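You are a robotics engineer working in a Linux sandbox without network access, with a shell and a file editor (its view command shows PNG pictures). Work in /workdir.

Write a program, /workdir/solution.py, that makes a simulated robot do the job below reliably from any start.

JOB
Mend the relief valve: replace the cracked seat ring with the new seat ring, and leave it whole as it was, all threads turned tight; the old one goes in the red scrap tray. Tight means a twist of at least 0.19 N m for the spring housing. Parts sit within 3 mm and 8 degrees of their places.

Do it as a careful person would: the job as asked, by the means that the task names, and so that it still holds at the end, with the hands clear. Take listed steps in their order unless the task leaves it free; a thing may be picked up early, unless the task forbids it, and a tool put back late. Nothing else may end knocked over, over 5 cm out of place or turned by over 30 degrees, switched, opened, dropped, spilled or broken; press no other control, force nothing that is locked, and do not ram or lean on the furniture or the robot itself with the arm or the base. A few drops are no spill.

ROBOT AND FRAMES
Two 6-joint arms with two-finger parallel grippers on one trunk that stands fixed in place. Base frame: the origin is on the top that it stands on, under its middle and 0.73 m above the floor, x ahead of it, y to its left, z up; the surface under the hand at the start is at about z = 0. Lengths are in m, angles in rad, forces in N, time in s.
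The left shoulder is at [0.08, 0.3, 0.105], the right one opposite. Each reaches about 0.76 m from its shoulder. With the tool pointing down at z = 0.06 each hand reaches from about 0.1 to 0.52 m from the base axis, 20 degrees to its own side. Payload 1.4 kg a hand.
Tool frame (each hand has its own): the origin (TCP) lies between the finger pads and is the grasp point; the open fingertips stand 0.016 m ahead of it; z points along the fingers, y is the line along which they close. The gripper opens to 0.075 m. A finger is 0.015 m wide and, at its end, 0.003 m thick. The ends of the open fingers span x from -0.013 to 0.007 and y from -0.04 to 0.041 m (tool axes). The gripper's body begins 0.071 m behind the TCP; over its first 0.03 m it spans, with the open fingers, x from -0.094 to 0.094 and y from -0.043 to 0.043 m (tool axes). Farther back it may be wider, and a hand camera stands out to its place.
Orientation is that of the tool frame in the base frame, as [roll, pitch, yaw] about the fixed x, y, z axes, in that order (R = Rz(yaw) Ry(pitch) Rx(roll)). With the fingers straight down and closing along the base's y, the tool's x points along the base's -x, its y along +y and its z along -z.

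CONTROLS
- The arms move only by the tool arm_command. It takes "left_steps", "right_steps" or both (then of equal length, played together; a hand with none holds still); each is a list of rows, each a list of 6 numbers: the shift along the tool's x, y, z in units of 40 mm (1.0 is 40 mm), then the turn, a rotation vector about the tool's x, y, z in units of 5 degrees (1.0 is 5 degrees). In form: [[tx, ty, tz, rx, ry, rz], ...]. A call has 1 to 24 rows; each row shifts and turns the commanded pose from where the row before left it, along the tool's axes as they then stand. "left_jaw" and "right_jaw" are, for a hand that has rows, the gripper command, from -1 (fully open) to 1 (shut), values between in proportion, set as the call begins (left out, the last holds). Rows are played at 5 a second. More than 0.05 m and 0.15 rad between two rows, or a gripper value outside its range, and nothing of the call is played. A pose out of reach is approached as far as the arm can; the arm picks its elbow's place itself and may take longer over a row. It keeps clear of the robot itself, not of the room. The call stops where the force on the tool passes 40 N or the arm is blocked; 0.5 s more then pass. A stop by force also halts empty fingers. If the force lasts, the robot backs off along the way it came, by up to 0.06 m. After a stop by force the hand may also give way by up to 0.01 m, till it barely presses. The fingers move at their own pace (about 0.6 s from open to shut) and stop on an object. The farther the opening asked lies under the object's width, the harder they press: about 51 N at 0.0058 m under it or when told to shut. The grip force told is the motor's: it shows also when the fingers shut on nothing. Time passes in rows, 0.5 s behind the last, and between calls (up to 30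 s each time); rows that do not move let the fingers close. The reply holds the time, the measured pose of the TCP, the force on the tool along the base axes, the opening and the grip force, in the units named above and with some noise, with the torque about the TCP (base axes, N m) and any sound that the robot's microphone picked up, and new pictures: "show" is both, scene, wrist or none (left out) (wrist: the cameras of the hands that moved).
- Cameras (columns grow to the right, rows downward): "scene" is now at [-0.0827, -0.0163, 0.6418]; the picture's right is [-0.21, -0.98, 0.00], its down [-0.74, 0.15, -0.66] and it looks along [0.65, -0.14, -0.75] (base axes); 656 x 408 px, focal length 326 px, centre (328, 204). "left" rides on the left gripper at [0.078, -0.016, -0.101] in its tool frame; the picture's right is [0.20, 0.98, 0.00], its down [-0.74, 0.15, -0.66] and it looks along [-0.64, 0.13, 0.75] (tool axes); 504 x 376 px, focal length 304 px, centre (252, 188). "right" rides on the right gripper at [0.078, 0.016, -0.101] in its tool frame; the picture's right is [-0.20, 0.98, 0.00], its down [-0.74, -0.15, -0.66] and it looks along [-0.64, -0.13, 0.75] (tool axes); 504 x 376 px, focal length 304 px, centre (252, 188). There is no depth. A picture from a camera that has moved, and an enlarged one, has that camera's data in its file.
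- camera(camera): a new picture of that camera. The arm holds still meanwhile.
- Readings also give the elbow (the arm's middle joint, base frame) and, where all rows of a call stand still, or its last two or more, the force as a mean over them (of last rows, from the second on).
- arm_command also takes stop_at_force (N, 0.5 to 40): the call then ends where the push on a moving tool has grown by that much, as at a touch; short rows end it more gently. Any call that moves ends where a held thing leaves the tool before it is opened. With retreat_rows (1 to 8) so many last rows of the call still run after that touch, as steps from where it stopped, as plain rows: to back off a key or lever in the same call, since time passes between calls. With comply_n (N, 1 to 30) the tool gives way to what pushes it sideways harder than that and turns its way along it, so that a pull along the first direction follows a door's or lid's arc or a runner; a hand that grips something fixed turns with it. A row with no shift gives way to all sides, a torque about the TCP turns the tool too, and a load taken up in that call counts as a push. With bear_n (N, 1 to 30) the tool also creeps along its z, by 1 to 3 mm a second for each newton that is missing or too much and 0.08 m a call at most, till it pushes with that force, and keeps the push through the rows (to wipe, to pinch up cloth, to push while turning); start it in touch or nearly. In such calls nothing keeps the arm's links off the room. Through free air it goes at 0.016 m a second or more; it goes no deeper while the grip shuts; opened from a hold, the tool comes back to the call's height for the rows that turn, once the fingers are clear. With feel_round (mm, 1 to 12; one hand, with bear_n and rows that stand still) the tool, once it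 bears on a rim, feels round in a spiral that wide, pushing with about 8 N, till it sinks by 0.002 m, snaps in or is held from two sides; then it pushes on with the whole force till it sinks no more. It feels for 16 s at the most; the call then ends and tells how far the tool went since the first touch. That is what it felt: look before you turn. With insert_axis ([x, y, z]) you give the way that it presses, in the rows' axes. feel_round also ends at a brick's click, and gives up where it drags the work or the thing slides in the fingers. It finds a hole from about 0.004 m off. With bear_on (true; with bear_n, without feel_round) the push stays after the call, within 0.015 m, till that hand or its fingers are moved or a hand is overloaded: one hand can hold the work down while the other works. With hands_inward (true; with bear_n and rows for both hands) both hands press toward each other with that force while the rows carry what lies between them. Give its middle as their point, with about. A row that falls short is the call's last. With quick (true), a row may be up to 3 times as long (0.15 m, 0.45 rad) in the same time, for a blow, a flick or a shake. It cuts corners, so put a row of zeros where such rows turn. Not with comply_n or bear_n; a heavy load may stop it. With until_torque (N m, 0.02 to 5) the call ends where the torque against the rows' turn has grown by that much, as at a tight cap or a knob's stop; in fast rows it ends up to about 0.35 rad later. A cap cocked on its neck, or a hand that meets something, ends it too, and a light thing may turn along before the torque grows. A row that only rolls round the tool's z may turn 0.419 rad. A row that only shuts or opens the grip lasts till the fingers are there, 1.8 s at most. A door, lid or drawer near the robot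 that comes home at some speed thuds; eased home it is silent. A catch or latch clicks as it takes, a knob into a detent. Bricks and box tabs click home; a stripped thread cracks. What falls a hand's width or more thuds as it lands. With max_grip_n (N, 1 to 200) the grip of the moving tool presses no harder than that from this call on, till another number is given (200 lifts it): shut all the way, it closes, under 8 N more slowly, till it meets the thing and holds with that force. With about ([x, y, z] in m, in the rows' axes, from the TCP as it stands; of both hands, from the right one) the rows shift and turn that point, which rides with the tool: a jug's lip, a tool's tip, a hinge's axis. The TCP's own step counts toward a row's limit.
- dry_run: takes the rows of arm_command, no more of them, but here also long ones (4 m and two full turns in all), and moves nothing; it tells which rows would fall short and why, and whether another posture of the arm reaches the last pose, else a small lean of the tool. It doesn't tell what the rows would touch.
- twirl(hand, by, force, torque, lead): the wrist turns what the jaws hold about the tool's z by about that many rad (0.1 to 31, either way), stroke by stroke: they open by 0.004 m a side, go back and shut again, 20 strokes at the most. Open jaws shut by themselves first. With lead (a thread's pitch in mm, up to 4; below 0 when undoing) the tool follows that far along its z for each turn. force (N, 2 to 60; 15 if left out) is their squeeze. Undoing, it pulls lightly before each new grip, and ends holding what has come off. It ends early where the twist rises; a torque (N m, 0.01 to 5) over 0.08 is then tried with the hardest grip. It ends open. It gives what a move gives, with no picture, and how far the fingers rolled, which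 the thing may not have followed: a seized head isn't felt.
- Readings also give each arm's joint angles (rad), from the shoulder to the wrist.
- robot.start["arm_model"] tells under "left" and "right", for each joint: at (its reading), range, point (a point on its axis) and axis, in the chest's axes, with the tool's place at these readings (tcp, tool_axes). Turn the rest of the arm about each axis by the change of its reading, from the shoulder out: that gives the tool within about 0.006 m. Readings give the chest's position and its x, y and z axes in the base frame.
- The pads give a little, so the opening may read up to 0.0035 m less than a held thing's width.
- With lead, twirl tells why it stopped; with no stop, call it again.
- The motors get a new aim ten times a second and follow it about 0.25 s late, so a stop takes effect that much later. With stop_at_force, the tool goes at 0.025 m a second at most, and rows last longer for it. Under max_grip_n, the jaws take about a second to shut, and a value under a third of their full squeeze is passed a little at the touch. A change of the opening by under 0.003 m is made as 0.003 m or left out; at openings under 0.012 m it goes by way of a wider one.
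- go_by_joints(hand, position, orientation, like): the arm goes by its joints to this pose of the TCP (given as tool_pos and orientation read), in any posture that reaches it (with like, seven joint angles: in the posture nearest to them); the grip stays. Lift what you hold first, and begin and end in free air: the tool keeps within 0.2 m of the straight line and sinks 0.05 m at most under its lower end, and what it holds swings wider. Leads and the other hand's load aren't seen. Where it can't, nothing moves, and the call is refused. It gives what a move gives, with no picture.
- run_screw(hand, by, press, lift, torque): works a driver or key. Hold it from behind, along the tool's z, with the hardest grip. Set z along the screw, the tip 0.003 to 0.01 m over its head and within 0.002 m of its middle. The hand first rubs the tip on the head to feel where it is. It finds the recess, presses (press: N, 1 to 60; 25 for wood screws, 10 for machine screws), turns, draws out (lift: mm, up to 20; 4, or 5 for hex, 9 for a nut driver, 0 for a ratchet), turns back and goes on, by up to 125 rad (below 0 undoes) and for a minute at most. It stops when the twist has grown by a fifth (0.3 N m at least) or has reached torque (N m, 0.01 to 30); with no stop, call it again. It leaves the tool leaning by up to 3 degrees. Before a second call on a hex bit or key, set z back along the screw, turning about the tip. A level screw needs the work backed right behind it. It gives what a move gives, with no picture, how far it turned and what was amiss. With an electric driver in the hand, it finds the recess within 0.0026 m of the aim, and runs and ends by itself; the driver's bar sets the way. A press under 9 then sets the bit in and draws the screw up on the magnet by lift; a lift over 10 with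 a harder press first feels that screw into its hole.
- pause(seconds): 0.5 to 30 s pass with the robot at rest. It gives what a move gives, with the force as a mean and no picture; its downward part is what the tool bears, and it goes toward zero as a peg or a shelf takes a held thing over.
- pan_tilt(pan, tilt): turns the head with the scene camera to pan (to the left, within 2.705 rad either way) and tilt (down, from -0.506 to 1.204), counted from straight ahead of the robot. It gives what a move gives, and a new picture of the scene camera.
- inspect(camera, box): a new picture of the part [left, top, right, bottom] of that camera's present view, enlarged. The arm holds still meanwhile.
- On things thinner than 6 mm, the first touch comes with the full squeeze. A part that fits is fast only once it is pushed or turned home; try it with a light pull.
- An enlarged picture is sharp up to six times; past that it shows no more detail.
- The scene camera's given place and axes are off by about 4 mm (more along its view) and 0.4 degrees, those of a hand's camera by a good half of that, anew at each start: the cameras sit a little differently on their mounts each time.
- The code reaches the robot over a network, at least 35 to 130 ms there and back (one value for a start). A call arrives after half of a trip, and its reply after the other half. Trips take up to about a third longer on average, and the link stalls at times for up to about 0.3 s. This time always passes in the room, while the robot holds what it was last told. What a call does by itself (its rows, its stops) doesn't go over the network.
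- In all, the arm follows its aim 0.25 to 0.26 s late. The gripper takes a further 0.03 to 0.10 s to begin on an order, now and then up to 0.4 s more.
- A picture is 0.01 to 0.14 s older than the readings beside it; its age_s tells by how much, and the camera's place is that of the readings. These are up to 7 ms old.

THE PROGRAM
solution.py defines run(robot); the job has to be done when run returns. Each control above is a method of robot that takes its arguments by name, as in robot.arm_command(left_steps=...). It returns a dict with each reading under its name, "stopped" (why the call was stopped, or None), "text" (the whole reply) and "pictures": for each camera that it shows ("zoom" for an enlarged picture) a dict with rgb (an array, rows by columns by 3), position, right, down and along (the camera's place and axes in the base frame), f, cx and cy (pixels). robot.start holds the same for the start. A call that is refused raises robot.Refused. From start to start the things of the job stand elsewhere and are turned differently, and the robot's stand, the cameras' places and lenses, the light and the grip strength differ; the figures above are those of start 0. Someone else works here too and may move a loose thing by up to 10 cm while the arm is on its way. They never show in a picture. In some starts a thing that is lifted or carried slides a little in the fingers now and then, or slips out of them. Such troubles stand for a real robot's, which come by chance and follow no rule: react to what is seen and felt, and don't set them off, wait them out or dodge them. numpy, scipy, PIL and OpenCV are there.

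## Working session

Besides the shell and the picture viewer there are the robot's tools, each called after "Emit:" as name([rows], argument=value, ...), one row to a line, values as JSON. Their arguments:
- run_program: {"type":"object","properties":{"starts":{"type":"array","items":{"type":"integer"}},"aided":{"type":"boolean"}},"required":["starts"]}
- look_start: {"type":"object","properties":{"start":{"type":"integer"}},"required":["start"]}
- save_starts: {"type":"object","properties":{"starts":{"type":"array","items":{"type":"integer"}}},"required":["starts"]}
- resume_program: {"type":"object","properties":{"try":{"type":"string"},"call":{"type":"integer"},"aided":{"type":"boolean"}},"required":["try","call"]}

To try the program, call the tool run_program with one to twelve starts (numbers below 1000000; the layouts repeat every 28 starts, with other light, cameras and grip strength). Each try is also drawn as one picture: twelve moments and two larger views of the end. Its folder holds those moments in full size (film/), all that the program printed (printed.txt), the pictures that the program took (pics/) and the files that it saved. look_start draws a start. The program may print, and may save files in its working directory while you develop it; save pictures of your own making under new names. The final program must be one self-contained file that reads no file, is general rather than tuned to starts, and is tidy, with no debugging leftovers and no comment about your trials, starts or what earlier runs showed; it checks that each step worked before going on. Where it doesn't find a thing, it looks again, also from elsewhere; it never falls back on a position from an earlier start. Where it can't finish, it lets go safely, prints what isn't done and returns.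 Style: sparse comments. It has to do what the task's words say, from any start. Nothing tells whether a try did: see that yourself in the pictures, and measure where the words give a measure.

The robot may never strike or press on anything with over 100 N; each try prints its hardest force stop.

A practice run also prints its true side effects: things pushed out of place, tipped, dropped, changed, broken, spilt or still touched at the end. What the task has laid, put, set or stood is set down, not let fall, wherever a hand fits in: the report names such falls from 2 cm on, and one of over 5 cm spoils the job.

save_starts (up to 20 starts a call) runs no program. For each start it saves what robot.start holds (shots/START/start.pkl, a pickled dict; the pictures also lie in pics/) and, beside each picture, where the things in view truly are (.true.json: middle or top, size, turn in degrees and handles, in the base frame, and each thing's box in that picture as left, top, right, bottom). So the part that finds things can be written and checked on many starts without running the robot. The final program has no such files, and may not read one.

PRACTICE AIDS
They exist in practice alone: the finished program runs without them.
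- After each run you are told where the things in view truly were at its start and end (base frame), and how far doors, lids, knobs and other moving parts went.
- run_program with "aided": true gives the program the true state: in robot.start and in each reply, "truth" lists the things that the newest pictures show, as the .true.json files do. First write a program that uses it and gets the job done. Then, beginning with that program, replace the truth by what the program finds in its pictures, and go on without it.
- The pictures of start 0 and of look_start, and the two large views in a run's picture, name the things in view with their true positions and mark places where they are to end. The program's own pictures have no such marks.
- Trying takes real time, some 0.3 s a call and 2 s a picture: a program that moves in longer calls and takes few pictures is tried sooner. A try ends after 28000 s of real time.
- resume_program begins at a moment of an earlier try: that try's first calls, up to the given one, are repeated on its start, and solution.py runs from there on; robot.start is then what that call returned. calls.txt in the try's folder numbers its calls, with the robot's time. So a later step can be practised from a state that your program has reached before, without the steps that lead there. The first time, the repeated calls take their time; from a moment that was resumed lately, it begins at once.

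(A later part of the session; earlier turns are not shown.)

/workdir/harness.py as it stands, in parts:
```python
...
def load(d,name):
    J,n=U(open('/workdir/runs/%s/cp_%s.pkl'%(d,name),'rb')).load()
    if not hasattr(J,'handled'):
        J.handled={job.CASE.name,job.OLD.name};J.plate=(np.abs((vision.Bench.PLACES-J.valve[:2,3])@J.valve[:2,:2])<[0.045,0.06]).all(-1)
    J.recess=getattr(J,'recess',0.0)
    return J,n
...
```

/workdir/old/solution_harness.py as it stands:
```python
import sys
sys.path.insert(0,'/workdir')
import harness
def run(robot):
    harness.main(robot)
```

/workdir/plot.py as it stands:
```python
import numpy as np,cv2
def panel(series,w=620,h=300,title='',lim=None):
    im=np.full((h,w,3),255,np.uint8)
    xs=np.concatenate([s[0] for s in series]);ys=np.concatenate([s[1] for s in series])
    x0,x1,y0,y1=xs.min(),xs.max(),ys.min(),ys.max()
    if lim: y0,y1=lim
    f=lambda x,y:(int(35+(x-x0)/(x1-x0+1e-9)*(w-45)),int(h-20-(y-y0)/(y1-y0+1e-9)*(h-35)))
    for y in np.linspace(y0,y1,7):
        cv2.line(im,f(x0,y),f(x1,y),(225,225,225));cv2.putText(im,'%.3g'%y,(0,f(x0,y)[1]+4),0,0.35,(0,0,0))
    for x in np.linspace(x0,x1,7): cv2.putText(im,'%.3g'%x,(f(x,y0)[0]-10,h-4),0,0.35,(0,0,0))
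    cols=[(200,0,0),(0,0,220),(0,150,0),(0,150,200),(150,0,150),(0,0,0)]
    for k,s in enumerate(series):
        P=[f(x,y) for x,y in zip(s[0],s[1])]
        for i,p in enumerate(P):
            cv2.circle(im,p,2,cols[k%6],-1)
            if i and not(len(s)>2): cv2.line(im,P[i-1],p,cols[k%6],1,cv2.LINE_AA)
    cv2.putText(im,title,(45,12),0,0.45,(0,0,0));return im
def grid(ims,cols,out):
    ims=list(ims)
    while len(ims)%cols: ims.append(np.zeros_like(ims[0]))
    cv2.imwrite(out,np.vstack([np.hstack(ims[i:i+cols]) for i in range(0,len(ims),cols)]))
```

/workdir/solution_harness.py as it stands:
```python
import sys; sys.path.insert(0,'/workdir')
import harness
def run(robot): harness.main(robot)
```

Emit:
run_program(starts=[14,15,16,17,18,19,20,21,22,23,24,25])

```text
start 14: the program ran to its end; ended at 582 s after 328 calls; force stops 0; side effects: none; picture: runs/063_start14/film.png
truly, at the start (base frame, m): new seat ring middle [0.288, -0.124, 0.006], turned 45.0 degrees; spring housing middle [0.33, -0.02, 0.097], turned -90.0 degrees; scrap top [0.359, -0.238, 0.004], turned 78.0 degrees; red scrap tray middle [0.359, -0.238, 0.018], turned 78.0 degrees; small parts board middle [0.34, 0.2, 0.015], turned -90.0 degrees; hex key set middle [0.54, 0.4, 0.014], turned -80.0 degrees; spring clamp middle [0.369, 0.5, 0.012], turned -20.0 degrees; ear defenders middle [0.42, -0.51, 0.041], turned -78.0 degrees; relief valve leaflet middle [0.607, -0.051, 0.133], turned -91.0 degrees
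truly, at the end (base frame, m): spring housing middle [0.33, -0.02, 0.097], turned -91.0 degrees; cracked seat ring middle [0.358, -0.234, 0.01], turned -123.0 degrees; scrap top [0.359, -0.238, 0.004], turned 78.0 degrees; red scrap tray middle [0.359, -0.238, 0.018], turned 78.0 degrees; small parts board middle [0.34, 0.2, 0.015], turned -90.0 degrees; ear defenders middle [0.42, -0.51, 0.041], turned -78.0 degrees; spring clamp middle [0.369, 0.5, 0.012], turned -20.0 degrees; hex key set middle [0.54, 0.4, 0.014], turned -80.0 degrees; relief valve leaflet middle [0.607, -0.051, 0.133], turned -91.0 degrees
The relief valve is mended.

start 15: the program ran to its end; ended at 595 s after 348 calls; force stops 0; side effects: none; picture: runs/063_start15/film.png
truly, at the start (base frame, m): spring housing middle [0.33, -0.02, 0.097], turned -90.0 degrees; scrap top [0.338, -0.226, 0.004], turned -85.0 degrees; red scrap tray middle [0.338, -0.226, 0.018], turned -85.0 degrees; small parts board middle [0.34, 0.2, 0.015], turned -90.0 degrees; hex key set middle [0.54, 0.4, 0.014], turned -80.0 degrees; spring clamp middle [0.369, 0.5, 0.012], turned -20.0 degrees; ear defenders middle [0.42, -0.51, 0.041], turned -78.0 degrees; relief valve leaflet middle [0.574, 0.033, 0.133], turned -88.0 degrees
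truly, at the end (base frame, m): spring housing middle [0.33, -0.02, 0.097], turned -91.0 degrees; cracked seat ring middle [0.345, -0.228, 0.01], turned -122.0 degrees; scrap top [0.338, -0.226, 0.004], turned -85.0 degrees; red scrap tray middle [0.338, -0.226, 0.018], turned -85.0 degrees; small parts board middle [0.34, 0.2, 0.015], turned -90.0 degrees; ear defenders middle [0.42, -0.51, 0.041], turned -78.0 degrees; spring clamp middle [0.369, 0.5, 0.012], turned -20.0 degrees; hex key set middle [0.54, 0.4, 0.014], turned -80.0 degrees; relief valve leaflet middle [0.574, 0.033, 0.133], turned -88.0 degrees
The relief valve is mended.

start 16: the program ran to its end; ended at 624 s after 354 calls; force stops 0; side effects: none; picture: runs/063_start16/film.png
truly, at the start (base frame, m): new seat ring middle [0.426, -0.141, 0.006], turned -179.0 degrees; spring housing middle [0.33, -0.02, 0.097], turned -90.0 degrees; scrap top [0.149, -0.121, 0.004], turned 143.0 degrees; small parts board middle [0.34, 0.2, 0.015], turned -90.0 degrees; hex key set middle [0.54, 0.4, 0.014], turned -80.0 degrees; spring clamp middle [0.369, 0.5, 0.012], turned -20.0 degrees; ear defenders middle [0.42, -0.51, 0.041], turned -78.0 degrees; red scrap tray middle [0.149, -0.121, 0.018], turned 143.0 degrees; relief valve leaflet middle [0.617, -0.03, 0.133], turned -88.0 degrees
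truly, at the end (base frame, m): spring housing middle [0.33, -0.02, 0.097], turned -91.0 degrees; cracked seat ring middle [0.149, -0.121, 0.01], turned -92.0 degrees; scrap top [0.149, -0.121, 0.004], turned 143.0 degrees; small parts board middle [0.34, 0.2, 0.015], turned -90.0 degrees; ear defenders middle [0.42, -0.51, 0.041], turned -78.0 degrees; spring clamp middle [0.369, 0.5, 0.012], turned -20.0 degrees; hex key set middle [0.54, 0.4, 0.014], turned -80.0 degrees; red scrap tray middle [0.149, -0.121, 0.018], turned 143.0 degrees; relief valve leaflet middle [0.617, -0.03, 0.133], turned -88.0 degrees
The relief valve is mended.

start 17: the program ran to its end; ended at 617 s after 355 calls; force stops 0; side effects: none; picture: runs/063_start17/film.png
truly, at the start (base frame, m): new seat ring middle [0.209, 0.177, 0.006], turned 59.0 degrees; spring housing middle [0.33, 0.18, 0.097], turned -90.0 degrees; scrap top [0.302, -0.095, 0.004], turned -109.0 degrees; ear defenders middle [0.42, -0.31, 0.041], turned -78.0 degrees; small parts board middle [0.34, 0.4, 0.015], turned -90.0 degrees; relief valve leaflet middle [0.589, 0.191, 0.133], turned -90.0 degrees; red scrap tray middle [0.302, -0.095, 0.018], turned -109.0 degrees; hex key set middle [0.54, 0.6, 0.014], turned -80.0 degrees; spring clamp middle [0.369, 0.7, 0.012], turned -20.0 degrees
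truly, at the end (base frame, m): spring housing middle [0.33, 0.18, 0.097], turned -91.0 degrees; cracked seat ring middle [0.301, -0.091, 0.01], turned -125.0 degrees; scrap top [0.302, -0.095, 0.004], turned -109.0 degrees; ear defenders middle [0.42, -0.31, 0.041], turned -78.0 degrees; small parts board middle [0.34, 0.4, 0.015], turned -90.0 degrees; red scrap tray middle [0.302, -0.095, 0.018], turned -109.0 degrees; spring clamp middle [0.369, 0.7, 0.012], turned -20.0 degrees; hex key set middle [0.54, 0.6, 0.014], turned -80.0 degrees; relief valve leaflet middle [0.589, 0.191, 0.133], turned -90.0 degrees
The relief valve is mended.

start 18: the program ran to its end; ended at 565 s after 335 calls; force stops 0; side effects: none; picture: runs/063_start18/film.png
truly, at the start (base frame, m): new seat ring middle [0.363, -0.134, 0.006], turned -76.0 degrees; spring housing middle [0.33, -0.02, 0.097], turned -90.0 degrees; scrap top [0.175, -0.02, 0.004], turned 104.0 degrees; small parts board middle [0.34, 0.2, 0.015], turned -90.0 degrees; hex key set middle [0.54, 0.4, 0.014], turned -80.0 degrees; spring clamp middle [0.369, 0.5, 0.012], turned -20.0 degrees; ear defenders middle [0.42, -0.51, 0.041], turned -78.0 degrees; relief valve leaflet middle [0.531, -0.001, 0.133], turned -88.0 degrees; red scrap tray middle [0.175, -0.02, 0.018], turned 104.0 degrees; air silencer middle [0.35, 0.705, 0.044], turned -90.0 degrees; wheel valve middle [0.261, 0.713, 0.045], turned -98.0 degrees
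truly, at the end (base frame, m): spring housing middle [0.33, -0.02, 0.097], turned -90.0 degrees; cracked seat ring middle [0.176, -0.022, 0.01], turned -67.0 degrees; scrap top [0.175, -0.02, 0.004], turned 104.0 degrees; small parts board middle [0.34, 0.2, 0.015], turned -90.0 degrees; ear defenders middle [0.42, -0.51, 0.041], turned -78.0 degrees; spring clamp middle [0.369, 0.5, 0.012], turned -20.0 degrees; hex key set middle [0.54, 0.4, 0.014], turned -80.0 degrees; relief valve leaflet middle [0.531, -0.001, 0.133], turned -88.0 degrees; red scrap tray middle [0.175, -0.02, 0.018], turned 104.0 degrees
The relief valve is mended.

start 19: the program ran to its end; ended at 586 s after 344 calls; force stops 0; side effects: none; picture: runs/063_start19/film.png
truly, at the start (base frame, m): new seat ring middle [0.273, 0.051, 0.006], turned 44.0 degrees; spring housing middle [0.33, -0.02, 0.097], turned -90.0 degrees; scrap top [0.158, -0.069, 0.004], turned -74.0 degrees; small parts board middle [0.34, 0.2, 0.015], turned -90.0 degrees; hex key set middle [0.54, 0.4, 0.014], turned -80.0 degrees; spring clamp middle [0.369, 0.5, 0.012], turned -20.0 degrees; ear defenders middle [0.42, -0.51, 0.041], turned -78.0 degrees; relief valve leaflet middle [0.568, 0.082, 0.133], turned -95.0 degrees; red scrap tray middle [0.158, -0.069, 0.018], turned -74.0 degrees; air silencer middle [0.35, 0.705, 0.044], turned -90.0 degrees
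truly, at the end (base frame, m): spring housing middle [0.33, -0.02, 0.097], turned -90.0 degrees; cracked seat ring middle [0.161, -0.07, 0.01], turned -69.0 degrees; scrap top [0.158, -0.069, 0.004], turned -74.0 degrees; small parts board middle [0.34, 0.2, 0.015], turned -90.0 degrees; ear defenders middle [0.42, -0.51, 0.041], turned -78.0 degrees; spring clamp middle [0.369, 0.5, 0.012], turned -20.0 degrees; hex key set middle [0.54, 0.4, 0.014], turned -80.0 degrees; relief valve leaflet middle [0.568, 0.082, 0.133], turned -95.0 degrees; red scrap tray middle [0.158, -0.069, 0.018], turned -74.0 degrees
The relief valve is mended.

start 20: the program ran to its end; ended at 592 s after 351 calls; force stops 0; side effects: none; picture: runs/063_start20/film.png
truly, at the start (base frame, m): new seat ring middle [0.227, 0.034, 0.006], turned 146.0 degrees; spring housing middle [0.33, -0.02, 0.097], turned -90.0 degrees; scrap top [0.35, -0.198, 0.004], turned 61.0 degrees; red scrap tray middle [0.35, -0.198, 0.018], turned 61.0 degrees; small parts board middle [0.34, 0.2, 0.015], turned -90.0 degrees; hex key set middle [0.54, 0.4, 0.014], turned -80.0 degrees; spring clamp middle [0.369, 0.5, 0.012], turned -20.0 degrees; ear defenders middle [0.42, -0.51, 0.041], turned -78.0 degrees; relief valve leaflet middle [0.59, -0.141, 0.133], turned -89.0 degrees
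truly, at the end (base frame, m): spring housing middle [0.33, -0.02, 0.097], turned -90.0 degrees; cracked seat ring middle [0.352, -0.2, 0.01], turned -115.0 degrees; scrap top [0.35, -0.198, 0.004], turned 61.0 degrees; small parts board middle [0.34, 0.2, 0.015], turned -90.0 degrees; ear defenders middle [0.42, -0.51, 0.041], turned -78.0 degrees; red scrap tray middle [0.35, -0.198, 0.018], turned 61.0 degrees; spring clamp middle [0.369, 0.5, 0.012], turned -20.0 degrees; hex key set middle [0.54, 0.4, 0.014], turned -80.0 degrees; relief valve leaflet middle [0.59, -0.141, 0.133], turned -89.0 degrees
The relief valve is mended.

start 21: the program ran to its end; ended at 601 s after 343 calls; force stops 0; side effects: none; picture: runs/063_start21/film.png
truly, at the start (base frame, m): spring housing middle [0.33, -0.02, 0.097], turned -90.0 degrees; scrap top [0.233, -0.197, 0.004], turned 107.0 degrees; small parts board middle [0.34, 0.2, 0.015], turned -90.0 degrees; hex key set middle [0.54, 0.4, 0.014], turned -80.0 degrees; red scrap tray middle [0.233, -0.197, 0.018], turned 107.0 degrees; spring clamp middle [0.369, 0.5, 0.012], turned -20.0 degrees; ear defenders middle [0.42, -0.51, 0.041], turned -78.0 degrees; relief valve leaflet middle [0.58, -0.014, 0.133], turned -85.0 degrees
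truly, at the end (base frame, m): spring housing middle [0.33, -0.02, 0.097], turned -91.0 degrees; cracked seat ring middle [0.232, -0.197, 0.01], turned -129.0 degrees; scrap top [0.233, -0.197, 0.004], turned 107.0 degrees; small parts board middle [0.34, 0.2, 0.015], turned -90.0 degrees; ear defenders middle [0.42, -0.51, 0.041], turned -78.0 degrees; spring clamp middle [0.369, 0.5, 0.012], turned -20.0 degrees; hex key set middle [0.54, 0.4, 0.014], turned -80.0 degrees; red scrap tray middle [0.233, -0.197, 0.018], turned 107.0 degrees; relief valve leaflet middle [0.58, -0.014, 0.133], turned -85.0 degrees
The relief valve is mended.

start 22: the program ran to its end; ended at 622 s after 352 calls; force stops 0; side effects: none; picture: runs/063_start22/film.png
truly, at the start (base frame, m): new seat ring middle [0.207, -0.13, 0.006], turned 178.0 degrees; spring housing middle [0.33, -0.02, 0.097], turned -90.0 degrees; scrap top [0.356, -0.214, 0.004], turned 54.0 degrees; red scrap tray middle [0.356, -0.214, 0.018], turned 54.0 degrees; small parts board middle [0.34, 0.2, 0.015], turned -90.0 degrees; hex key set middle [0.54, 0.4, 0.014], turned -80.0 degrees; spring clamp middle [0.369, 0.5, 0.012], turned -20.0 degrees; ear defenders middle [0.42, -0.51, 0.041], turned -78.0 degrees; relief valve leaflet middle [0.577, -0.035, 0.133], turned -81.0 degrees
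truly, at the end (base frame, m): spring housing middle [0.33, -0.02, 0.097], turned -92.0 degrees; cracked seat ring middle [0.359, -0.21, 0.01], turned -119.0 degrees; scrap top [0.356, -0.214, 0.004], turned 54.0 degrees; small parts board middle [0.34, 0.2, 0.015], turned -90.0 degrees; red scrap tray middle [0.356, -0.214, 0.018], turned 54.0 degrees; ear defenders middle [0.42, -0.51, 0.041], turned -78.0 degrees; spring clamp middle [0.369, 0.5, 0.012], turned -20.0 degrees; hex key set middle [0.54, 0.4, 0.014], turned -80.0 degrees; relief valve leaflet middle [0.577, -0.035, 0.133], turned -81.0 degrees
The relief valve is mended.

start 23: the program ran to its end; ended at 598 s after 344 calls; force stops 0; side effects: none; picture: runs/063_start23/film.png
truly, at the start (base frame, m): new seat ring middle [0.27, -0.077, 0.006], turned 69.0 degrees; spring housing middle [0.33, -0.02, 0.097], turned -90.0 degrees; scrap top [0.282, -0.246, 0.004], turned 106.0 degrees; small parts board middle [0.34, 0.2, 0.015], turned -90.0 degrees; red scrap tray middle [0.282, -0.246, 0.018], turned 106.0 degrees; hex key set middle [0.54, 0.4, 0.014], turned -80.0 degrees; spring clamp middle [0.369, 0.5, 0.012], turned -20.0 degrees; ear defenders middle [0.42, -0.51, 0.041], turned -78.0 degrees; relief valve leaflet middle [0.59, -0.105, 0.133], turned -95.0 degrees
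truly, at the end (base frame, m): spring housing middle [0.33, -0.02, 0.097], turned -92.0 degrees; cracked seat ring middle [0.281, -0.245, 0.01], turned -122.0 degrees; scrap top [0.282, -0.246, 0.004], turned 106.0 degrees; small parts board middle [0.34, 0.2, 0.015], turned -90.0 degrees; red scrap tray middle [0.282, -0.246, 0.018], turned 106.0 degrees; ear defenders middle [0.42, -0.51, 0.041], turned -78.0 degrees; spring clamp middle [0.369, 0.5, 0.012], turned -20.0 degrees; hex key set middle [0.54, 0.4, 0.014], turned -80.0 degrees; relief valve leaflet middle [0.59, -0.105, 0.133], turned -95.0 degrees
The relief valve is mended.

start 24: the program ran to its end; ended at 624 s after 391 calls; force stops 0; side effects: none; picture: runs/063_start24/film.png
truly, at the start (base frame, m): new seat ring middle [0.24, -0.07, 0.006], turned -138.0 degrees; spring housing middle [0.33, -0.02, 0.097], turned -90.0 degrees; scrap top [0.324, -0.229, 0.004], turned 126.0 degrees; red scrap tray middle [0.324, -0.229, 0.018], turned 126.0 degrees; small parts board middle [0.34, 0.2, 0.015], turned -90.0 degrees; hex key set middle [0.54, 0.4, 0.014], turned -80.0 degrees; spring clamp middle [0.369, 0.5, 0.012], turned -20.0 degrees; ear defenders middle [0.42, -0.51, 0.041], turned -78.0 degrees; relief valve leaflet middle [0.6, -0.049, 0.133], turned -86.0 degrees
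truly, at the end (base frame, m): spring housing middle [0.33, -0.02, 0.097], turned -91.0 degrees; cracked seat ring middle [0.327, -0.237, 0.01], turned -119.0 degrees; scrap top [0.326, -0.238, 0.004], turned 127.0 degrees; red scrap tray middle [0.326, -0.238, 0.018], turned 127.0 degrees; small parts board middle [0.34, 0.2, 0.015], turned -90.0 degrees; ear defenders middle [0.42, -0.51, 0.041], turned -78.0 degrees; spring clamp middle [0.369, 0.5, 0.012], turned -20.0 degrees; hex key set middle [0.54, 0.4, 0.014], turned -80.0 degrees; relief valve leaflet middle [0.6, -0.049, 0.133], turned -86.0 degrees
The relief valve is mended.

start 25: the program ran to its end; ended at 577 s after 339 calls; force stops 0; side effects: none; picture: runs/063_start25/film.png
truly, at the start (base frame, m): new seat ring middle [0.231, 0.088, 0.006], turned -81.0 degrees; spring housing middle [0.33, 0.18, 0.097], turned -90.0 degrees; scrap top [0.249, -0.084, 0.004], turned -74.0 degrees; ear defenders middle [0.42, -0.31, 0.041], turned -78.0 degrees; small parts board middle [0.34, 0.4, 0.015], turned -90.0 degrees; relief valve leaflet middle [0.572, 0.092, 0.133], turned -93.0 degrees; red scrap tray middle [0.249, -0.084, 0.018], turned -74.0 degrees; hex key set middle [0.54, 0.6, 0.014], turned -80.0 degrees; spring clamp middle [0.369, 0.7, 0.012], turned -20.0 degrees
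truly, at the end (base frame, m): spring housing middle [0.33, 0.18, 0.097], turned -89.0 degrees; cracked seat ring middle [0.254, -0.081, 0.01], turned -130.0 degrees; scrap top [0.249, -0.084, 0.004], turned -74.0 degrees; ear defenders middle [0.42, -0.31, 0.041], turned -78.0 degrees; small parts board middle [0.34, 0.4, 0.015], turned -90.0 degrees; red scrap tray middle [0.249, -0.084, 0.018], turned -74.0 degrees; spring clamp middle [0.369, 0.7, 0.012], turned -20.0 degrees; hex key set middle [0.54, 0.6, 0.014], turned -80.0 degrees; relief valve leaflet middle [0.572, 0.092, 0.133], turned -93.0 degrees
The relief valve is mended.
```

```bash
cd /workdir && cp solution.py old/solution_063.py && grep -c . runs/063_start24/calls.txt && sed -n '1,5p' runs/063_start24/calls.txt | cut -c1-200; cat runs/063_*/printed.txt | sort | uniq -c; ls runs/063_start24/film
```

```text
391
1 1.3 s pan_tilt
2 1.6 s inspect
3 2.5 s inspect
4 3.8 s arm_command
5 5.2 s arm_command
     12 The relief valve is mended.
00_0s.png
01_21s.png
02_61s.png
03_103s.png
04_152s.png
05_219s.png
06_247s.png
07_284s.png
08_368s.png
09_462s.png
10_545s.png
11_624s.png
```

View /workdir/runs/063_start24/film.png

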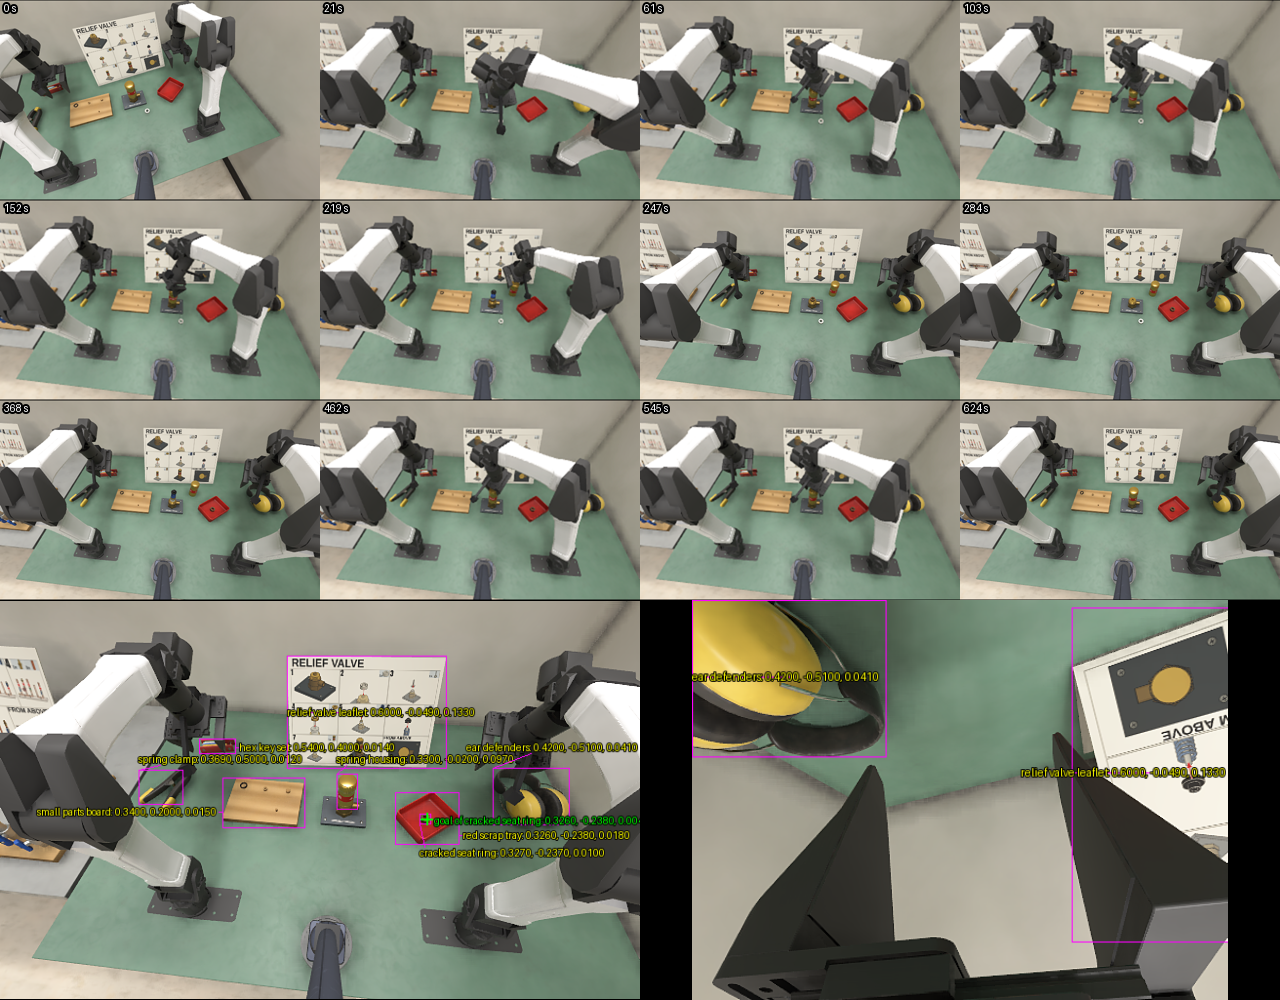

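```bash
cd /workdir && cat > inner.py <<'E'
import sys,glob,json,cv2,numpy as np
from plot import grid
ims=[]
for d in sorted(glob.glob('runs/%s_*'%sys.argv[1])):
    Z=[(f,json.load(open(f))) for f in sorted(glob.glob(d+'/pics/*zoom.json'))]
    pos=np.array([j['position'] for f,j in Z])
    same=[i for i in range(len(Z)-5) if pos[i,2]<0.4 and np.abs(pos[i:i+6]-pos[i]).max()<0.001]
    if not same: continue
    i=same[-1]
    while np.abs(pos[i-1]-pos[i]).max()<0.001: i-=1
    im=cv2.imread(Z[i][0].replace('.json','.png'));im=cv2.resize(im,(420,313));cv2.putText(im,d[5:],(3,14),0,.5,(0,255,255));ims.append(im)
grid(ims,4,'tmp/m.png')
E
python inner.py 063
```

```text
(no output)
```

View /workdir/tmp/m.png

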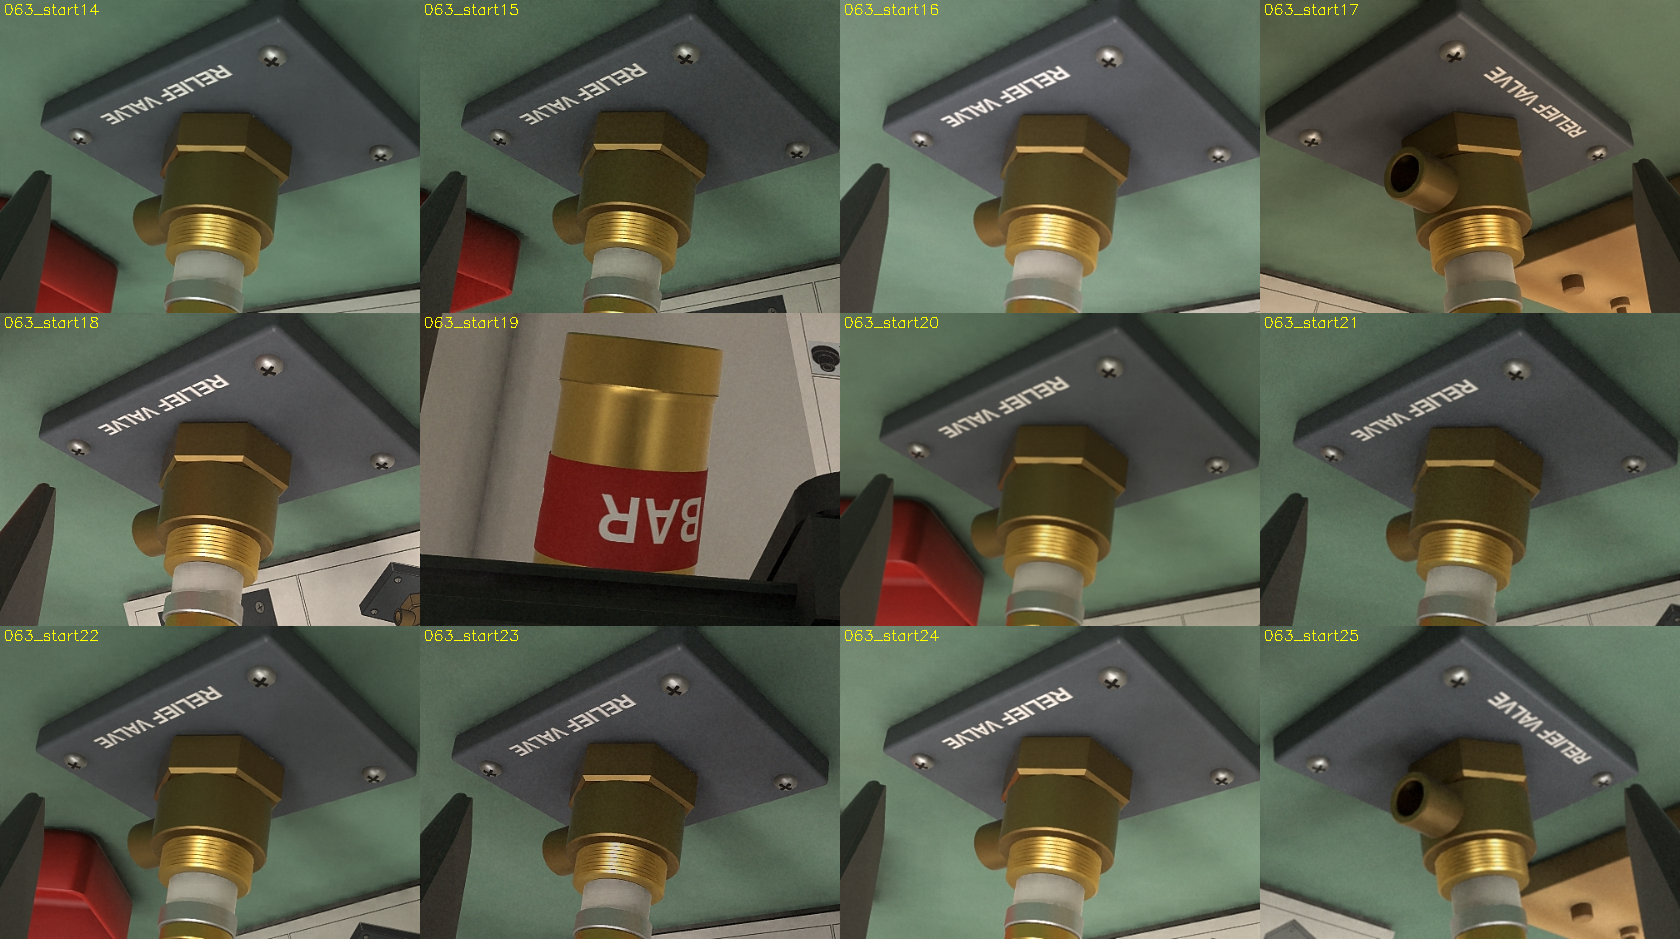

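```bash
cd /workdir && sed -i 's/pos\[i\]).max()<0.001: i-=1/pos[i]).max()<0.003: i-=1/' inner.py && python inner.py 063 && python -c "
import cv2;im=cv2.imread('/workdir/tmp/m.png');cv2.imwrite('/workdir/tmp/m.png',im[313:626,420:840])"
```

```text
(no output)
```

View /workdir/tmp/m.png

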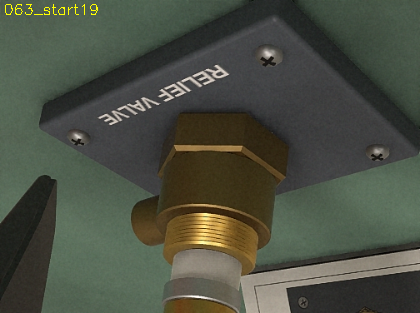

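Emit:
run_program(starts=[26,27,2030,2031,2032,2033,2034,2035,2036,2037,2038,2039])

```text
start 26: the program ran to its end; ended at 608 s after 337 calls; force stops 0; side effects: none; picture: runs/064_start26/film.png
truly, at the start (base frame, m): spring housing middle [0.33, -0.02, 0.097], turned -90.0 degrees; scrap top [0.323, -0.255, 0.004], turned -117.0 degrees; red scrap tray middle [0.323, -0.255, 0.018], turned -117.0 degrees; small parts board middle [0.34, 0.2, 0.015], turned -90.0 degrees; hex key set middle [0.54, 0.4, 0.014], turned -80.0 degrees; spring clamp middle [0.369, 0.5, 0.012], turned -20.0 degrees; ear defenders middle [0.42, -0.51, 0.041], turned -78.0 degrees; relief valve leaflet middle [0.624, 0.027, 0.133], turned -89.0 degrees; air silencer middle [0.35, 0.705, 0.044], turned -90.0 degrees; wheel valve middle [0.261, 0.713, 0.045], turned -98.0 degrees
truly, at the end (base frame, m): spring housing middle [0.33, -0.02, 0.097], turned -90.0 degrees; cracked seat ring middle [0.329, -0.258, 0.01], turned -126.0 degrees; scrap top [0.324, -0.258, 0.004], turned -117.0 degrees; red scrap tray middle [0.324, -0.258, 0.018], turned -117.0 degrees; small parts board middle [0.34, 0.2, 0.015], turned -90.0 degrees; ear defenders middle [0.42, -0.51, 0.041], turned -78.0 degrees; spring clamp middle [0.369, 0.5, 0.012], turned -20.0 degrees; hex key set middle [0.54, 0.4, 0.014], turned -80.0 degrees; relief valve leaflet middle [0.624, 0.027, 0.133], turned -89.0 degrees
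The relief valve is mended.

start 27: the program ran to its end; ended at 612 s after 353 calls; force stops 0; side effects: none; picture: runs/064_start27/film.png
truly, at the start (base frame, m): new seat ring middle [0.257, 0.035, 0.006], turned -170.0 degrees; spring housing middle [0.33, 0.18, 0.097], turned -90.0 degrees; scrap top [0.281, -0.084, 0.004], turned -75.0 degrees; ear defenders middle [0.42, -0.31, 0.041], turned -78.0 degrees; small parts board middle [0.34, 0.4, 0.015], turned -90.0 degrees; relief valve leaflet middle [0.565, 0.151, 0.133], turned -100.0 degrees; red scrap tray middle [0.281, -0.084, 0.018], turned -75.0 degrees; hex key set middle [0.54, 0.6, 0.014], turned -80.0 degrees; spring clamp middle [0.369, 0.7, 0.012], turned -20.0 degrees
truly, at the end (base frame, m): spring housing middle [0.33, 0.18, 0.097], turned -85.0 degrees; cracked seat ring middle [0.285, -0.078, 0.01], turned -126.0 degrees; scrap top [0.281, -0.084, 0.004], turned -75.0 degrees; ear defenders middle [0.42, -0.31, 0.041], turned -78.0 degrees; small parts board middle [0.34, 0.4, 0.015], turned -90.0 degrees; red scrap tray middle [0.281, -0.084, 0.018], turned -75.0 degrees; spring clamp middle [0.369, 0.7, 0.012], turned -20.0 degrees; hex key set middle [0.54, 0.6, 0.014], turned -80.0 degrees; relief valve leaflet middle [0.565, 0.151, 0.133], turned -100.0 degrees
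The relief valve is mended.

start 2030: the program ran to its end; ended at 560 s after 305 calls; force stops 0; side effects: none; picture: runs/064_start2030/film.png
truly, at the start (base frame, m): new seat ring middle [0.288, -0.124, 0.006], turned 45.0 degrees; spring housing middle [0.33, -0.02, 0.097], turned -90.0 degrees; scrap top [0.359, -0.238, 0.004], turned 78.0 degrees; red scrap tray middle [0.359, -0.238, 0.018], turned 78.0 degrees; small parts board middle [0.34, 0.2, 0.015], turned -90.0 degrees; hex key set middle [0.54, 0.4, 0.014], turned -80.0 degrees; spring clamp middle [0.369, 0.5, 0.012], turned -20.0 degrees; ear defenders middle [0.42, -0.51, 0.041], turned -78.0 degrees; relief valve leaflet middle [0.607, -0.051, 0.133], turned -91.0 degrees
truly, at the end (base frame, m): spring housing middle [0.33, -0.02, 0.097], turned -91.0 degrees; cracked seat ring middle [0.358, -0.236, 0.01], turned -124.0 degrees; scrap top [0.359, -0.238, 0.004], turned 78.0 degrees; red scrap tray middle [0.359, -0.238, 0.018], turned 78.0 degrees; small parts board middle [0.34, 0.2, 0.015], turned -90.0 degrees; ear defenders middle [0.42, -0.51, 0.041], turned -78.0 degrees; spring clamp middle [0.369, 0.5, 0.012], turned -20.0 degrees; hex key set middle [0.54, 0.4, 0.014], turned -80.0 degrees; relief valve leaflet middle [0.607, -0.051, 0.133], turned -91.0 degrees
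The relief valve is mended.

start 2031: the program ran to its end; ended at 572 s after 336 calls; force stops 0; side effects: none; picture: runs/064_start2031/film.png
truly, at the start (base frame, m): spring housing middle [0.33, -0.02, 0.097], turned -90.0 degrees; scrap top [0.338, -0.226, 0.004], turned -85.0 degrees; red scrap tray middle [0.338, -0.226, 0.018], turned -85.0 degrees; small parts board middle [0.34, 0.2, 0.015], turned -90.0 degrees; hex key set middle [0.54, 0.4, 0.014], turned -80.0 degrees; spring clamp middle [0.369, 0.5, 0.012], turned -20.0 degrees; ear defenders middle [0.42, -0.51, 0.041], turned -78.0 degrees; relief valve leaflet middle [0.574, 0.033, 0.133], turned -88.0 degrees; air silencer middle [0.35, 0.705, 0.044], turned -90.0 degrees
truly, at the end (base frame, m): spring housing middle [0.33, -0.02, 0.097], turned -92.0 degrees; cracked seat ring middle [0.343, -0.226, 0.01], turned -119.0 degrees; scrap top [0.338, -0.226, 0.004], turned -85.0 degrees; red scrap tray middle [0.338, -0.226, 0.018], turned -85.0 degrees; small parts board middle [0.34, 0.2, 0.015], turned -90.0 degrees; ear defenders middle [0.42, -0.51, 0.041], turned -78.0 degrees; spring clamp middle [0.369, 0.5, 0.012], turned -20.0 degrees; hex key set middle [0.54, 0.4, 0.014], turned -80.0 degrees; relief valve leaflet middle [0.574, 0.033, 0.133], turned -88.0 degrees
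The relief valve is mended.

start 2032: the program ran to its end; ended at 586 s after 346 calls; force stops 0; side effects: none; picture: runs/064_start2032/film.png
truly, at the start (base frame, m): new seat ring middle [0.426, -0.141, 0.006], turned -179.0 degrees; spring housing middle [0.33, -0.02, 0.097], turned -90.0 degrees; scrap top [0.149, -0.121, 0.004], turned 143.0 degrees; small parts board middle [0.34, 0.2, 0.015], turned -90.0 degrees; hex key set middle [0.54, 0.4, 0.014], turned -80.0 degrees; spring clamp middle [0.369, 0.5, 0.012], turned -20.0 degrees; ear defenders middle [0.42, -0.51, 0.041], turned -78.0 degrees; red scrap tray middle [0.149, -0.121, 0.018], turned 143.0 degrees; relief valve leaflet middle [0.617, -0.03, 0.133], turned -88.0 degrees
truly, at the end (base frame, m): spring housing middle [0.33, -0.02, 0.097], turned -90.0 degrees; cracked seat ring middle [0.148, -0.121, 0.01], turned -94.0 degrees; scrap top [0.149, -0.121, 0.004], turned 143.0 degrees; small parts board middle [0.34, 0.2, 0.015], turned -90.0 degrees; ear defenders middle [0.42, -0.51, 0.041], turned -78.0 degrees; spring clamp middle [0.369, 0.5, 0.012], turned -20.0 degrees; hex key set middle [0.54, 0.4, 0.014], turned -80.0 degrees; red scrap tray middle [0.149, -0.121, 0.018], turned 143.0 degrees; relief valve leaflet middle [0.617, -0.03, 0.133], turned -88.0 degrees
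The relief valve is mended.

start 2033: the program ran to its end; ended at 595 s after 350 calls; force stops 0; side effects: none; picture: runs/064_start2033/film.png
truly, at the start (base frame, m): new seat ring middle [0.209, 0.177, 0.006], turned 59.0 degrees; spring housing middle [0.33, 0.18, 0.097], turned -90.0 degrees; scrap top [0.302, -0.095, 0.004], turned -109.0 degrees; ear defenders middle [0.42, -0.31, 0.041], turned -78.0 degrees; small parts board middle [0.34, 0.4, 0.015], turned -90.0 degrees; relief valve leaflet middle [0.589, 0.191, 0.133], turned -90.0 degrees; red scrap tray middle [0.302, -0.095, 0.018], turned -109.0 degrees; hex key set middle [0.54, 0.6, 0.014], turned -80.0 degrees; spring clamp middle [0.369, 0.7, 0.012], turned -20.0 degrees
truly, at the end (base frame, m): spring housing middle [0.33, 0.18, 0.097], turned -90.0 degrees; cracked seat ring middle [0.304, -0.092, 0.01], turned -125.0 degrees; scrap top [0.302, -0.095, 0.004], turned -109.0 degrees; ear defenders middle [0.42, -0.31, 0.041], turned -78.0 degrees; small parts board middle [0.34, 0.4, 0.015], turned -90.0 degrees; red scrap tray middle [0.302, -0.095, 0.018], turned -109.0 degrees; spring clamp middle [0.369, 0.7, 0.012], turned -20.0 degrees; hex key set middle [0.54, 0.6, 0.014], turned -80.0 degrees; relief valve leaflet middle [0.589, 0.191, 0.133], turned -90.0 degrees
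The relief valve is mended.

start 2034: the program ran to its end; ended at 576 s after 312 calls; force stops 0; side effects: none; picture: runs/064_start2034/film.png
truly, at the start (base frame, m): new seat ring middle [0.363, -0.134, 0.006], turned -76.0 degrees; spring housing middle [0.33, -0.02, 0.097], turned -90.0 degrees; scrap top [0.175, -0.02, 0.004], turned 104.0 degrees; small parts board middle [0.34, 0.2, 0.015], turned -90.0 degrees; hex key set middle [0.54, 0.4, 0.014], turned -80.0 degrees; spring clamp middle [0.369, 0.5, 0.012], turned -20.0 degrees; ear defenders middle [0.42, -0.51, 0.041], turned -78.0 degrees; relief valve leaflet middle [0.531, -0.001, 0.133], turned -88.0 degrees; red scrap tray middle [0.175, -0.02, 0.018], turned 104.0 degrees
truly, at the end (base frame, m): spring housing middle [0.33, -0.02, 0.097], turned -90.0 degrees; cracked seat ring middle [0.177, -0.021, 0.01], turned -68.0 degrees; scrap top [0.175, -0.02, 0.004], turned 104.0 degrees; small parts board middle [0.34, 0.2, 0.015], turned -90.0 degrees; ear defenders middle [0.42, -0.51, 0.041], turned -78.0 degrees; spring clamp middle [0.369, 0.5, 0.012], turned -20.0 degrees; hex key set middle [0.54, 0.4, 0.014], turned -80.0 degrees; relief valve leaflet middle [0.531, -0.001, 0.133], turned -88.0 degrees; red scrap tray middle [0.175, -0.02, 0.018], turned 104.0 degrees
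The relief valve is mended.

start 2035: the program ran to its end; ended at 601 s after 323 calls; force stops 0; side effects: none; picture: runs/064_start2035/film.png
truly, at the start (base frame, m): new seat ring middle [0.273, 0.051, 0.006], turned 44.0 degrees; spring housing middle [0.33, -0.02, 0.097], turned -90.0 degrees; scrap top [0.158, -0.069, 0.004], turned -74.0 degrees; small parts board middle [0.34, 0.2, 0.015], turned -90.0 degrees; hex key set middle [0.54, 0.4, 0.014], turned -80.0 degrees; spring clamp middle [0.369, 0.5, 0.012], turned -20.0 degrees; ear defenders middle [0.42, -0.51, 0.041], turned -78.0 degrees; relief valve leaflet middle [0.568, 0.082, 0.133], turned -95.0 degrees; red scrap tray middle [0.158, -0.069, 0.018], turned -74.0 degrees
truly, at the end (base frame, m): spring housing middle [0.33, -0.02, 0.097], turned -91.0 degrees; cracked seat ring middle [0.16, -0.07, 0.01], turned -69.0 degrees; scrap top [0.158, -0.069, 0.004], turned -74.0 degrees; small parts board middle [0.34, 0.2, 0.015], turned -90.0 degrees; ear defenders middle [0.42, -0.51, 0.041], turned -78.0 degrees; spring clamp middle [0.369, 0.5, 0.012], turned -20.0 degrees; hex key set middle [0.54, 0.4, 0.014], turned -80.0 degrees; relief valve leaflet middle [0.568, 0.082, 0.133], turned -95.0 degrees; red scrap tray middle [0.158, -0.069, 0.018], turned -74.0 degrees
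The relief valve is mended.

start 2036: the program ran to its end; ended at 649 s after 372 calls; force stops 0; side effects: none; picture: runs/064_start2036/film.png
truly, at the start (base frame, m): new seat ring middle [0.227, 0.034, 0.006], turned 146.0 degrees; spring housing middle [0.33, -0.02, 0.097], turned -90.0 degrees; scrap top [0.35, -0.198, 0.004], turned 61.0 degrees; red scrap tray middle [0.35, -0.198, 0.018], turned 61.0 degrees; small parts board middle [0.34, 0.2, 0.015], turned -90.0 degrees; hex key set middle [0.54, 0.4, 0.014], turned -80.0 degrees; spring clamp middle [0.369, 0.5, 0.012], turned -20.0 degrees; ear defenders middle [0.42, -0.51, 0.041], turned -78.0 degrees; relief valve leaflet middle [0.59, -0.141, 0.133], turned -89.0 degrees
truly, at the end (base frame, m): spring housing middle [0.33, -0.02, 0.097], turned -91.0 degrees; cracked seat ring middle [0.349, -0.199, 0.01], turned -117.0 degrees; scrap top [0.35, -0.198, 0.004], turned 61.0 degrees; small parts board middle [0.34, 0.2, 0.015], turned -90.0 degrees; ear defenders middle [0.42, -0.51, 0.041], turned -78.0 degrees; red scrap tray middle [0.35, -0.198, 0.018], turned 61.0 degrees; spring clamp middle [0.369, 0.5, 0.012], turned -20.0 degrees; hex key set middle [0.54, 0.4, 0.014], turned -80.0 degrees; relief valve leaflet middle [0.59, -0.141, 0.133], turned -89.0 degrees
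The relief valve is mended.

start 2037: the program ran to its end; ended at 573 s after 330 calls; force stops 0; side effects: none; picture: runs/064_start2037/film.png
truly, at the start (base frame, m): spring housing middle [0.33, -0.02, 0.097], turned -90.0 degrees; scrap top [0.233, -0.197, 0.004], turned 107.0 degrees; small parts board middle [0.34, 0.2, 0.015], turned -90.0 degrees; hex key set middle [0.54, 0.4, 0.014], turned -80.0 degrees; red scrap tray middle [0.233, -0.197, 0.018], turned 107.0 degrees; spring clamp middle [0.369, 0.5, 0.012], turned -20.0 degrees; ear defenders middle [0.42, -0.51, 0.041], turned -78.0 degrees; relief valve leaflet middle [0.58, -0.014, 0.133], turned -85.0 degrees; air silencer middle [0.35, 0.705, 0.044], turned -90.0 degrees; wheel valve middle [0.261, 0.713, 0.045], turned -98.0 degrees
truly, at the end (base frame, m): spring housing middle [0.33, -0.02, 0.097], turned -90.0 degrees; cracked seat ring middle [0.233, -0.203, 0.01], turned -127.0 degrees; scrap top [0.233, -0.197, 0.004], turned 107.0 degrees; small parts board middle [0.34, 0.2, 0.015], turned -90.0 degrees; ear defenders middle [0.42, -0.51, 0.041], turned -78.0 degrees; spring clamp middle [0.369, 0.5, 0.012], turned -20.0 degrees; red scrap tray middle [0.233, -0.197, 0.018], turned 107.0 degrees; hex key set middle [0.54, 0.4, 0.014], turned -80.0 degrees; relief valve leaflet middle [0.58, -0.014, 0.133], turned -85.0 degrees
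The relief valve is mended.

start 2038: the program ran to its end; ended at 563 s after 328 calls; force stops 0; side effects: none; picture: runs/064_start2038/film.png
truly, at the start (base frame, m): new seat ring middle [0.207, -0.13, 0.006], turned 178.0 degrees; spring housing middle [0.33, -0.02, 0.097], turned -90.0 degrees; scrap top [0.356, -0.214, 0.004], turned 54.0 degrees; red scrap tray middle [0.356, -0.214, 0.018], turned 54.0 degrees; small parts board middle [0.34, 0.2, 0.015], turned -90.0 degrees; hex key set middle [0.54, 0.4, 0.014], turned -80.0 degrees; spring clamp middle [0.369, 0.5, 0.012], turned -20.0 degrees; ear defenders middle [0.42, -0.51, 0.041], turned -78.0 degrees; relief valve leaflet middle [0.577, -0.035, 0.133], turned -81.0 degrees
truly, at the end (base frame, m): spring housing middle [0.33, -0.02, 0.097], turned -92.0 degrees; cracked seat ring middle [0.359, -0.212, 0.01], turned -119.0 degrees; scrap top [0.356, -0.214, 0.004], turned 54.0 degrees; red scrap tray middle [0.356, -0.214, 0.018], turned 54.0 degrees; small parts board middle [0.34, 0.2, 0.015], turned -90.0 degrees; ear defenders middle [0.42, -0.51, 0.041], turned -78.0 degrees; spring clamp middle [0.369, 0.5, 0.012], turned -20.0 degrees; hex key set middle [0.54, 0.4, 0.014], turned -80.0 degrees; relief valve leaflet middle [0.577, -0.035, 0.133], turned -81.0 degrees
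The relief valve is mended.

start 2039: the program ran to its end; ended at 607 s after 343 calls; force stops 0; side effects: none; picture: runs/064_start2039/film.png
truly, at the start (base frame, m): new seat ring middle [0.27, -0.077, 0.006], turned 69.0 degrees; spring housing middle [0.33, -0.02, 0.097], turned -90.0 degrees; scrap top [0.282, -0.246, 0.004], turned 106.0 degrees; small parts board middle [0.34, 0.2, 0.015], turned -90.0 degrees; red scrap tray middle [0.282, -0.246, 0.018], turned 106.0 degrees; hex key set middle [0.54, 0.4, 0.014], turned -80.0 degrees; spring clamp middle [0.369, 0.5, 0.012], turned -20.0 degrees; ear defenders middle [0.42, -0.51, 0.041], turned -78.0 degrees; relief valve leaflet middle [0.59, -0.105, 0.133], turned -95.0 degrees; air silencer middle [0.35, 0.705, 0.044], turned -90.0 degrees; wheel valve middle [0.261, 0.713, 0.045], turned -98.0 degrees
truly, at the end (base frame, m): spring housing middle [0.33, -0.02, 0.097], turned -91.0 degrees; cracked seat ring middle [0.284, -0.246, 0.01], turned -123.0 degrees; scrap top [0.282, -0.246, 0.004], turned 106.0 degrees; small parts board middle [0.34, 0.2, 0.015], turned -90.0 degrees; red scrap tray middle [0.282, -0.246, 0.018], turned 106.0 degrees; ear defenders middle [0.42, -0.51, 0.041], turned -78.0 degrees; spring clamp middle [0.369, 0.5, 0.012], turned -20.0 degrees; hex key set middle [0.54, 0.4, 0.014], turned -80.0 degrees; relief valve leaflet middle [0.59, -0.105, 0.133], turned -95.0 degrees
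The relief valve is mended.
```

```bash
cd /workdir && python inner.py 064; for r in 036 038 039 048 051 055 057 059 062; do python slips.py $r; done; cat slips.py; cp solution_harness.py solution.py
```

```text
036_start3 fit_new_ring [177 300 shift ['0.', '-0.2', '7.7']
038_start28 remove_housing [81 180] the spring housing slipped out of the fingers
038_start57 fit_housing [228 334 shift ['-7.5', '7.4', '-8.2']; fit_housing lift 0.7 slid 19
038_start89 remove_poppet [109 222 shift ['-1.3', '2.', '-6.8']; remove_poppet lift 1.6 slid 15
048_start144 remove_housing [81 194 shift ['1.1', '0.6', '-10.6']
048_start148 fit_new_ring [181 293 shift ['-0.3', '-0.2', '8.4']
055_start225 fit_housing [304 430 shift ['-3.7', '2.6', '-0.8']
055_start226 remove_housing [83 203] the spring housing slipped out of the fingers; remove_housing [97 221 shift ['0.1', '-0.9', '-5.7']; fit_housing [297 416 shift ['-3.8', '-4.9', '-2.9']; fit_housing [299 418 shift ['5.5', '2.8', '2.']
057_start255 fit_housing [271 408 shift ['-4.2', '1.', '-0.3']
057_start265 fit_housing [234 356] the spring housing slipped out of the fingers
057_start280 fit_new_ring [193 312 shift ['-1.3', '-0.7', '10.3']; fit_new_ring [206 321 shift ['-1.3', '-0.7', '10.4']
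059_start255 remove_housing [99 212] the spring housing slipped out of the fingers
062_start314 fit_housing [250 367 shift ['-2.9', '-11.', '0.1']; fit_housing [253 369 shift ['0.3', '8.', '-1.3']
import sys,glob,re,numpy as np
for d in sorted(x for x in sum((glob.glob('runs/%s*'%a) for a in sys.argv[1:]),[]) if glob.glob(x+'/log.txt')):
    out=[];step='';prev=None
    for l in open(d+'/log.txt',errors='ignore'):
        if '] == ' in l: step=l.split('== ')[1].strip()
        m=re.search(r'lift risen (\S+) slid \[(.*)\]',l)
        if m:
            v=np.array(m[2].split(),float)
            if np.linalg.norm(v[:3])>2.5 or float(m[1])<4: out.append('%s lift %s slid %.0f'%(step,m[1],np.linalg.norm(v[:3])))
            prev=None
        m=re.search(r'(see_held|watch_housing) sup (\S+) \[(.*)\]',l)
        if m and float(m[2])>0.7 and np.linalg.norm(np.array(m[3].split(),float)[:3])>4: out.append('%s %s shift %s'%(step,l.split(']')[0],m[3].split()[:3]))
        if 'slipped' in l or 'slid back' in l: out.append(step+' '+l.strip())
    if out: print(d[5:],'; '.join(out))
```

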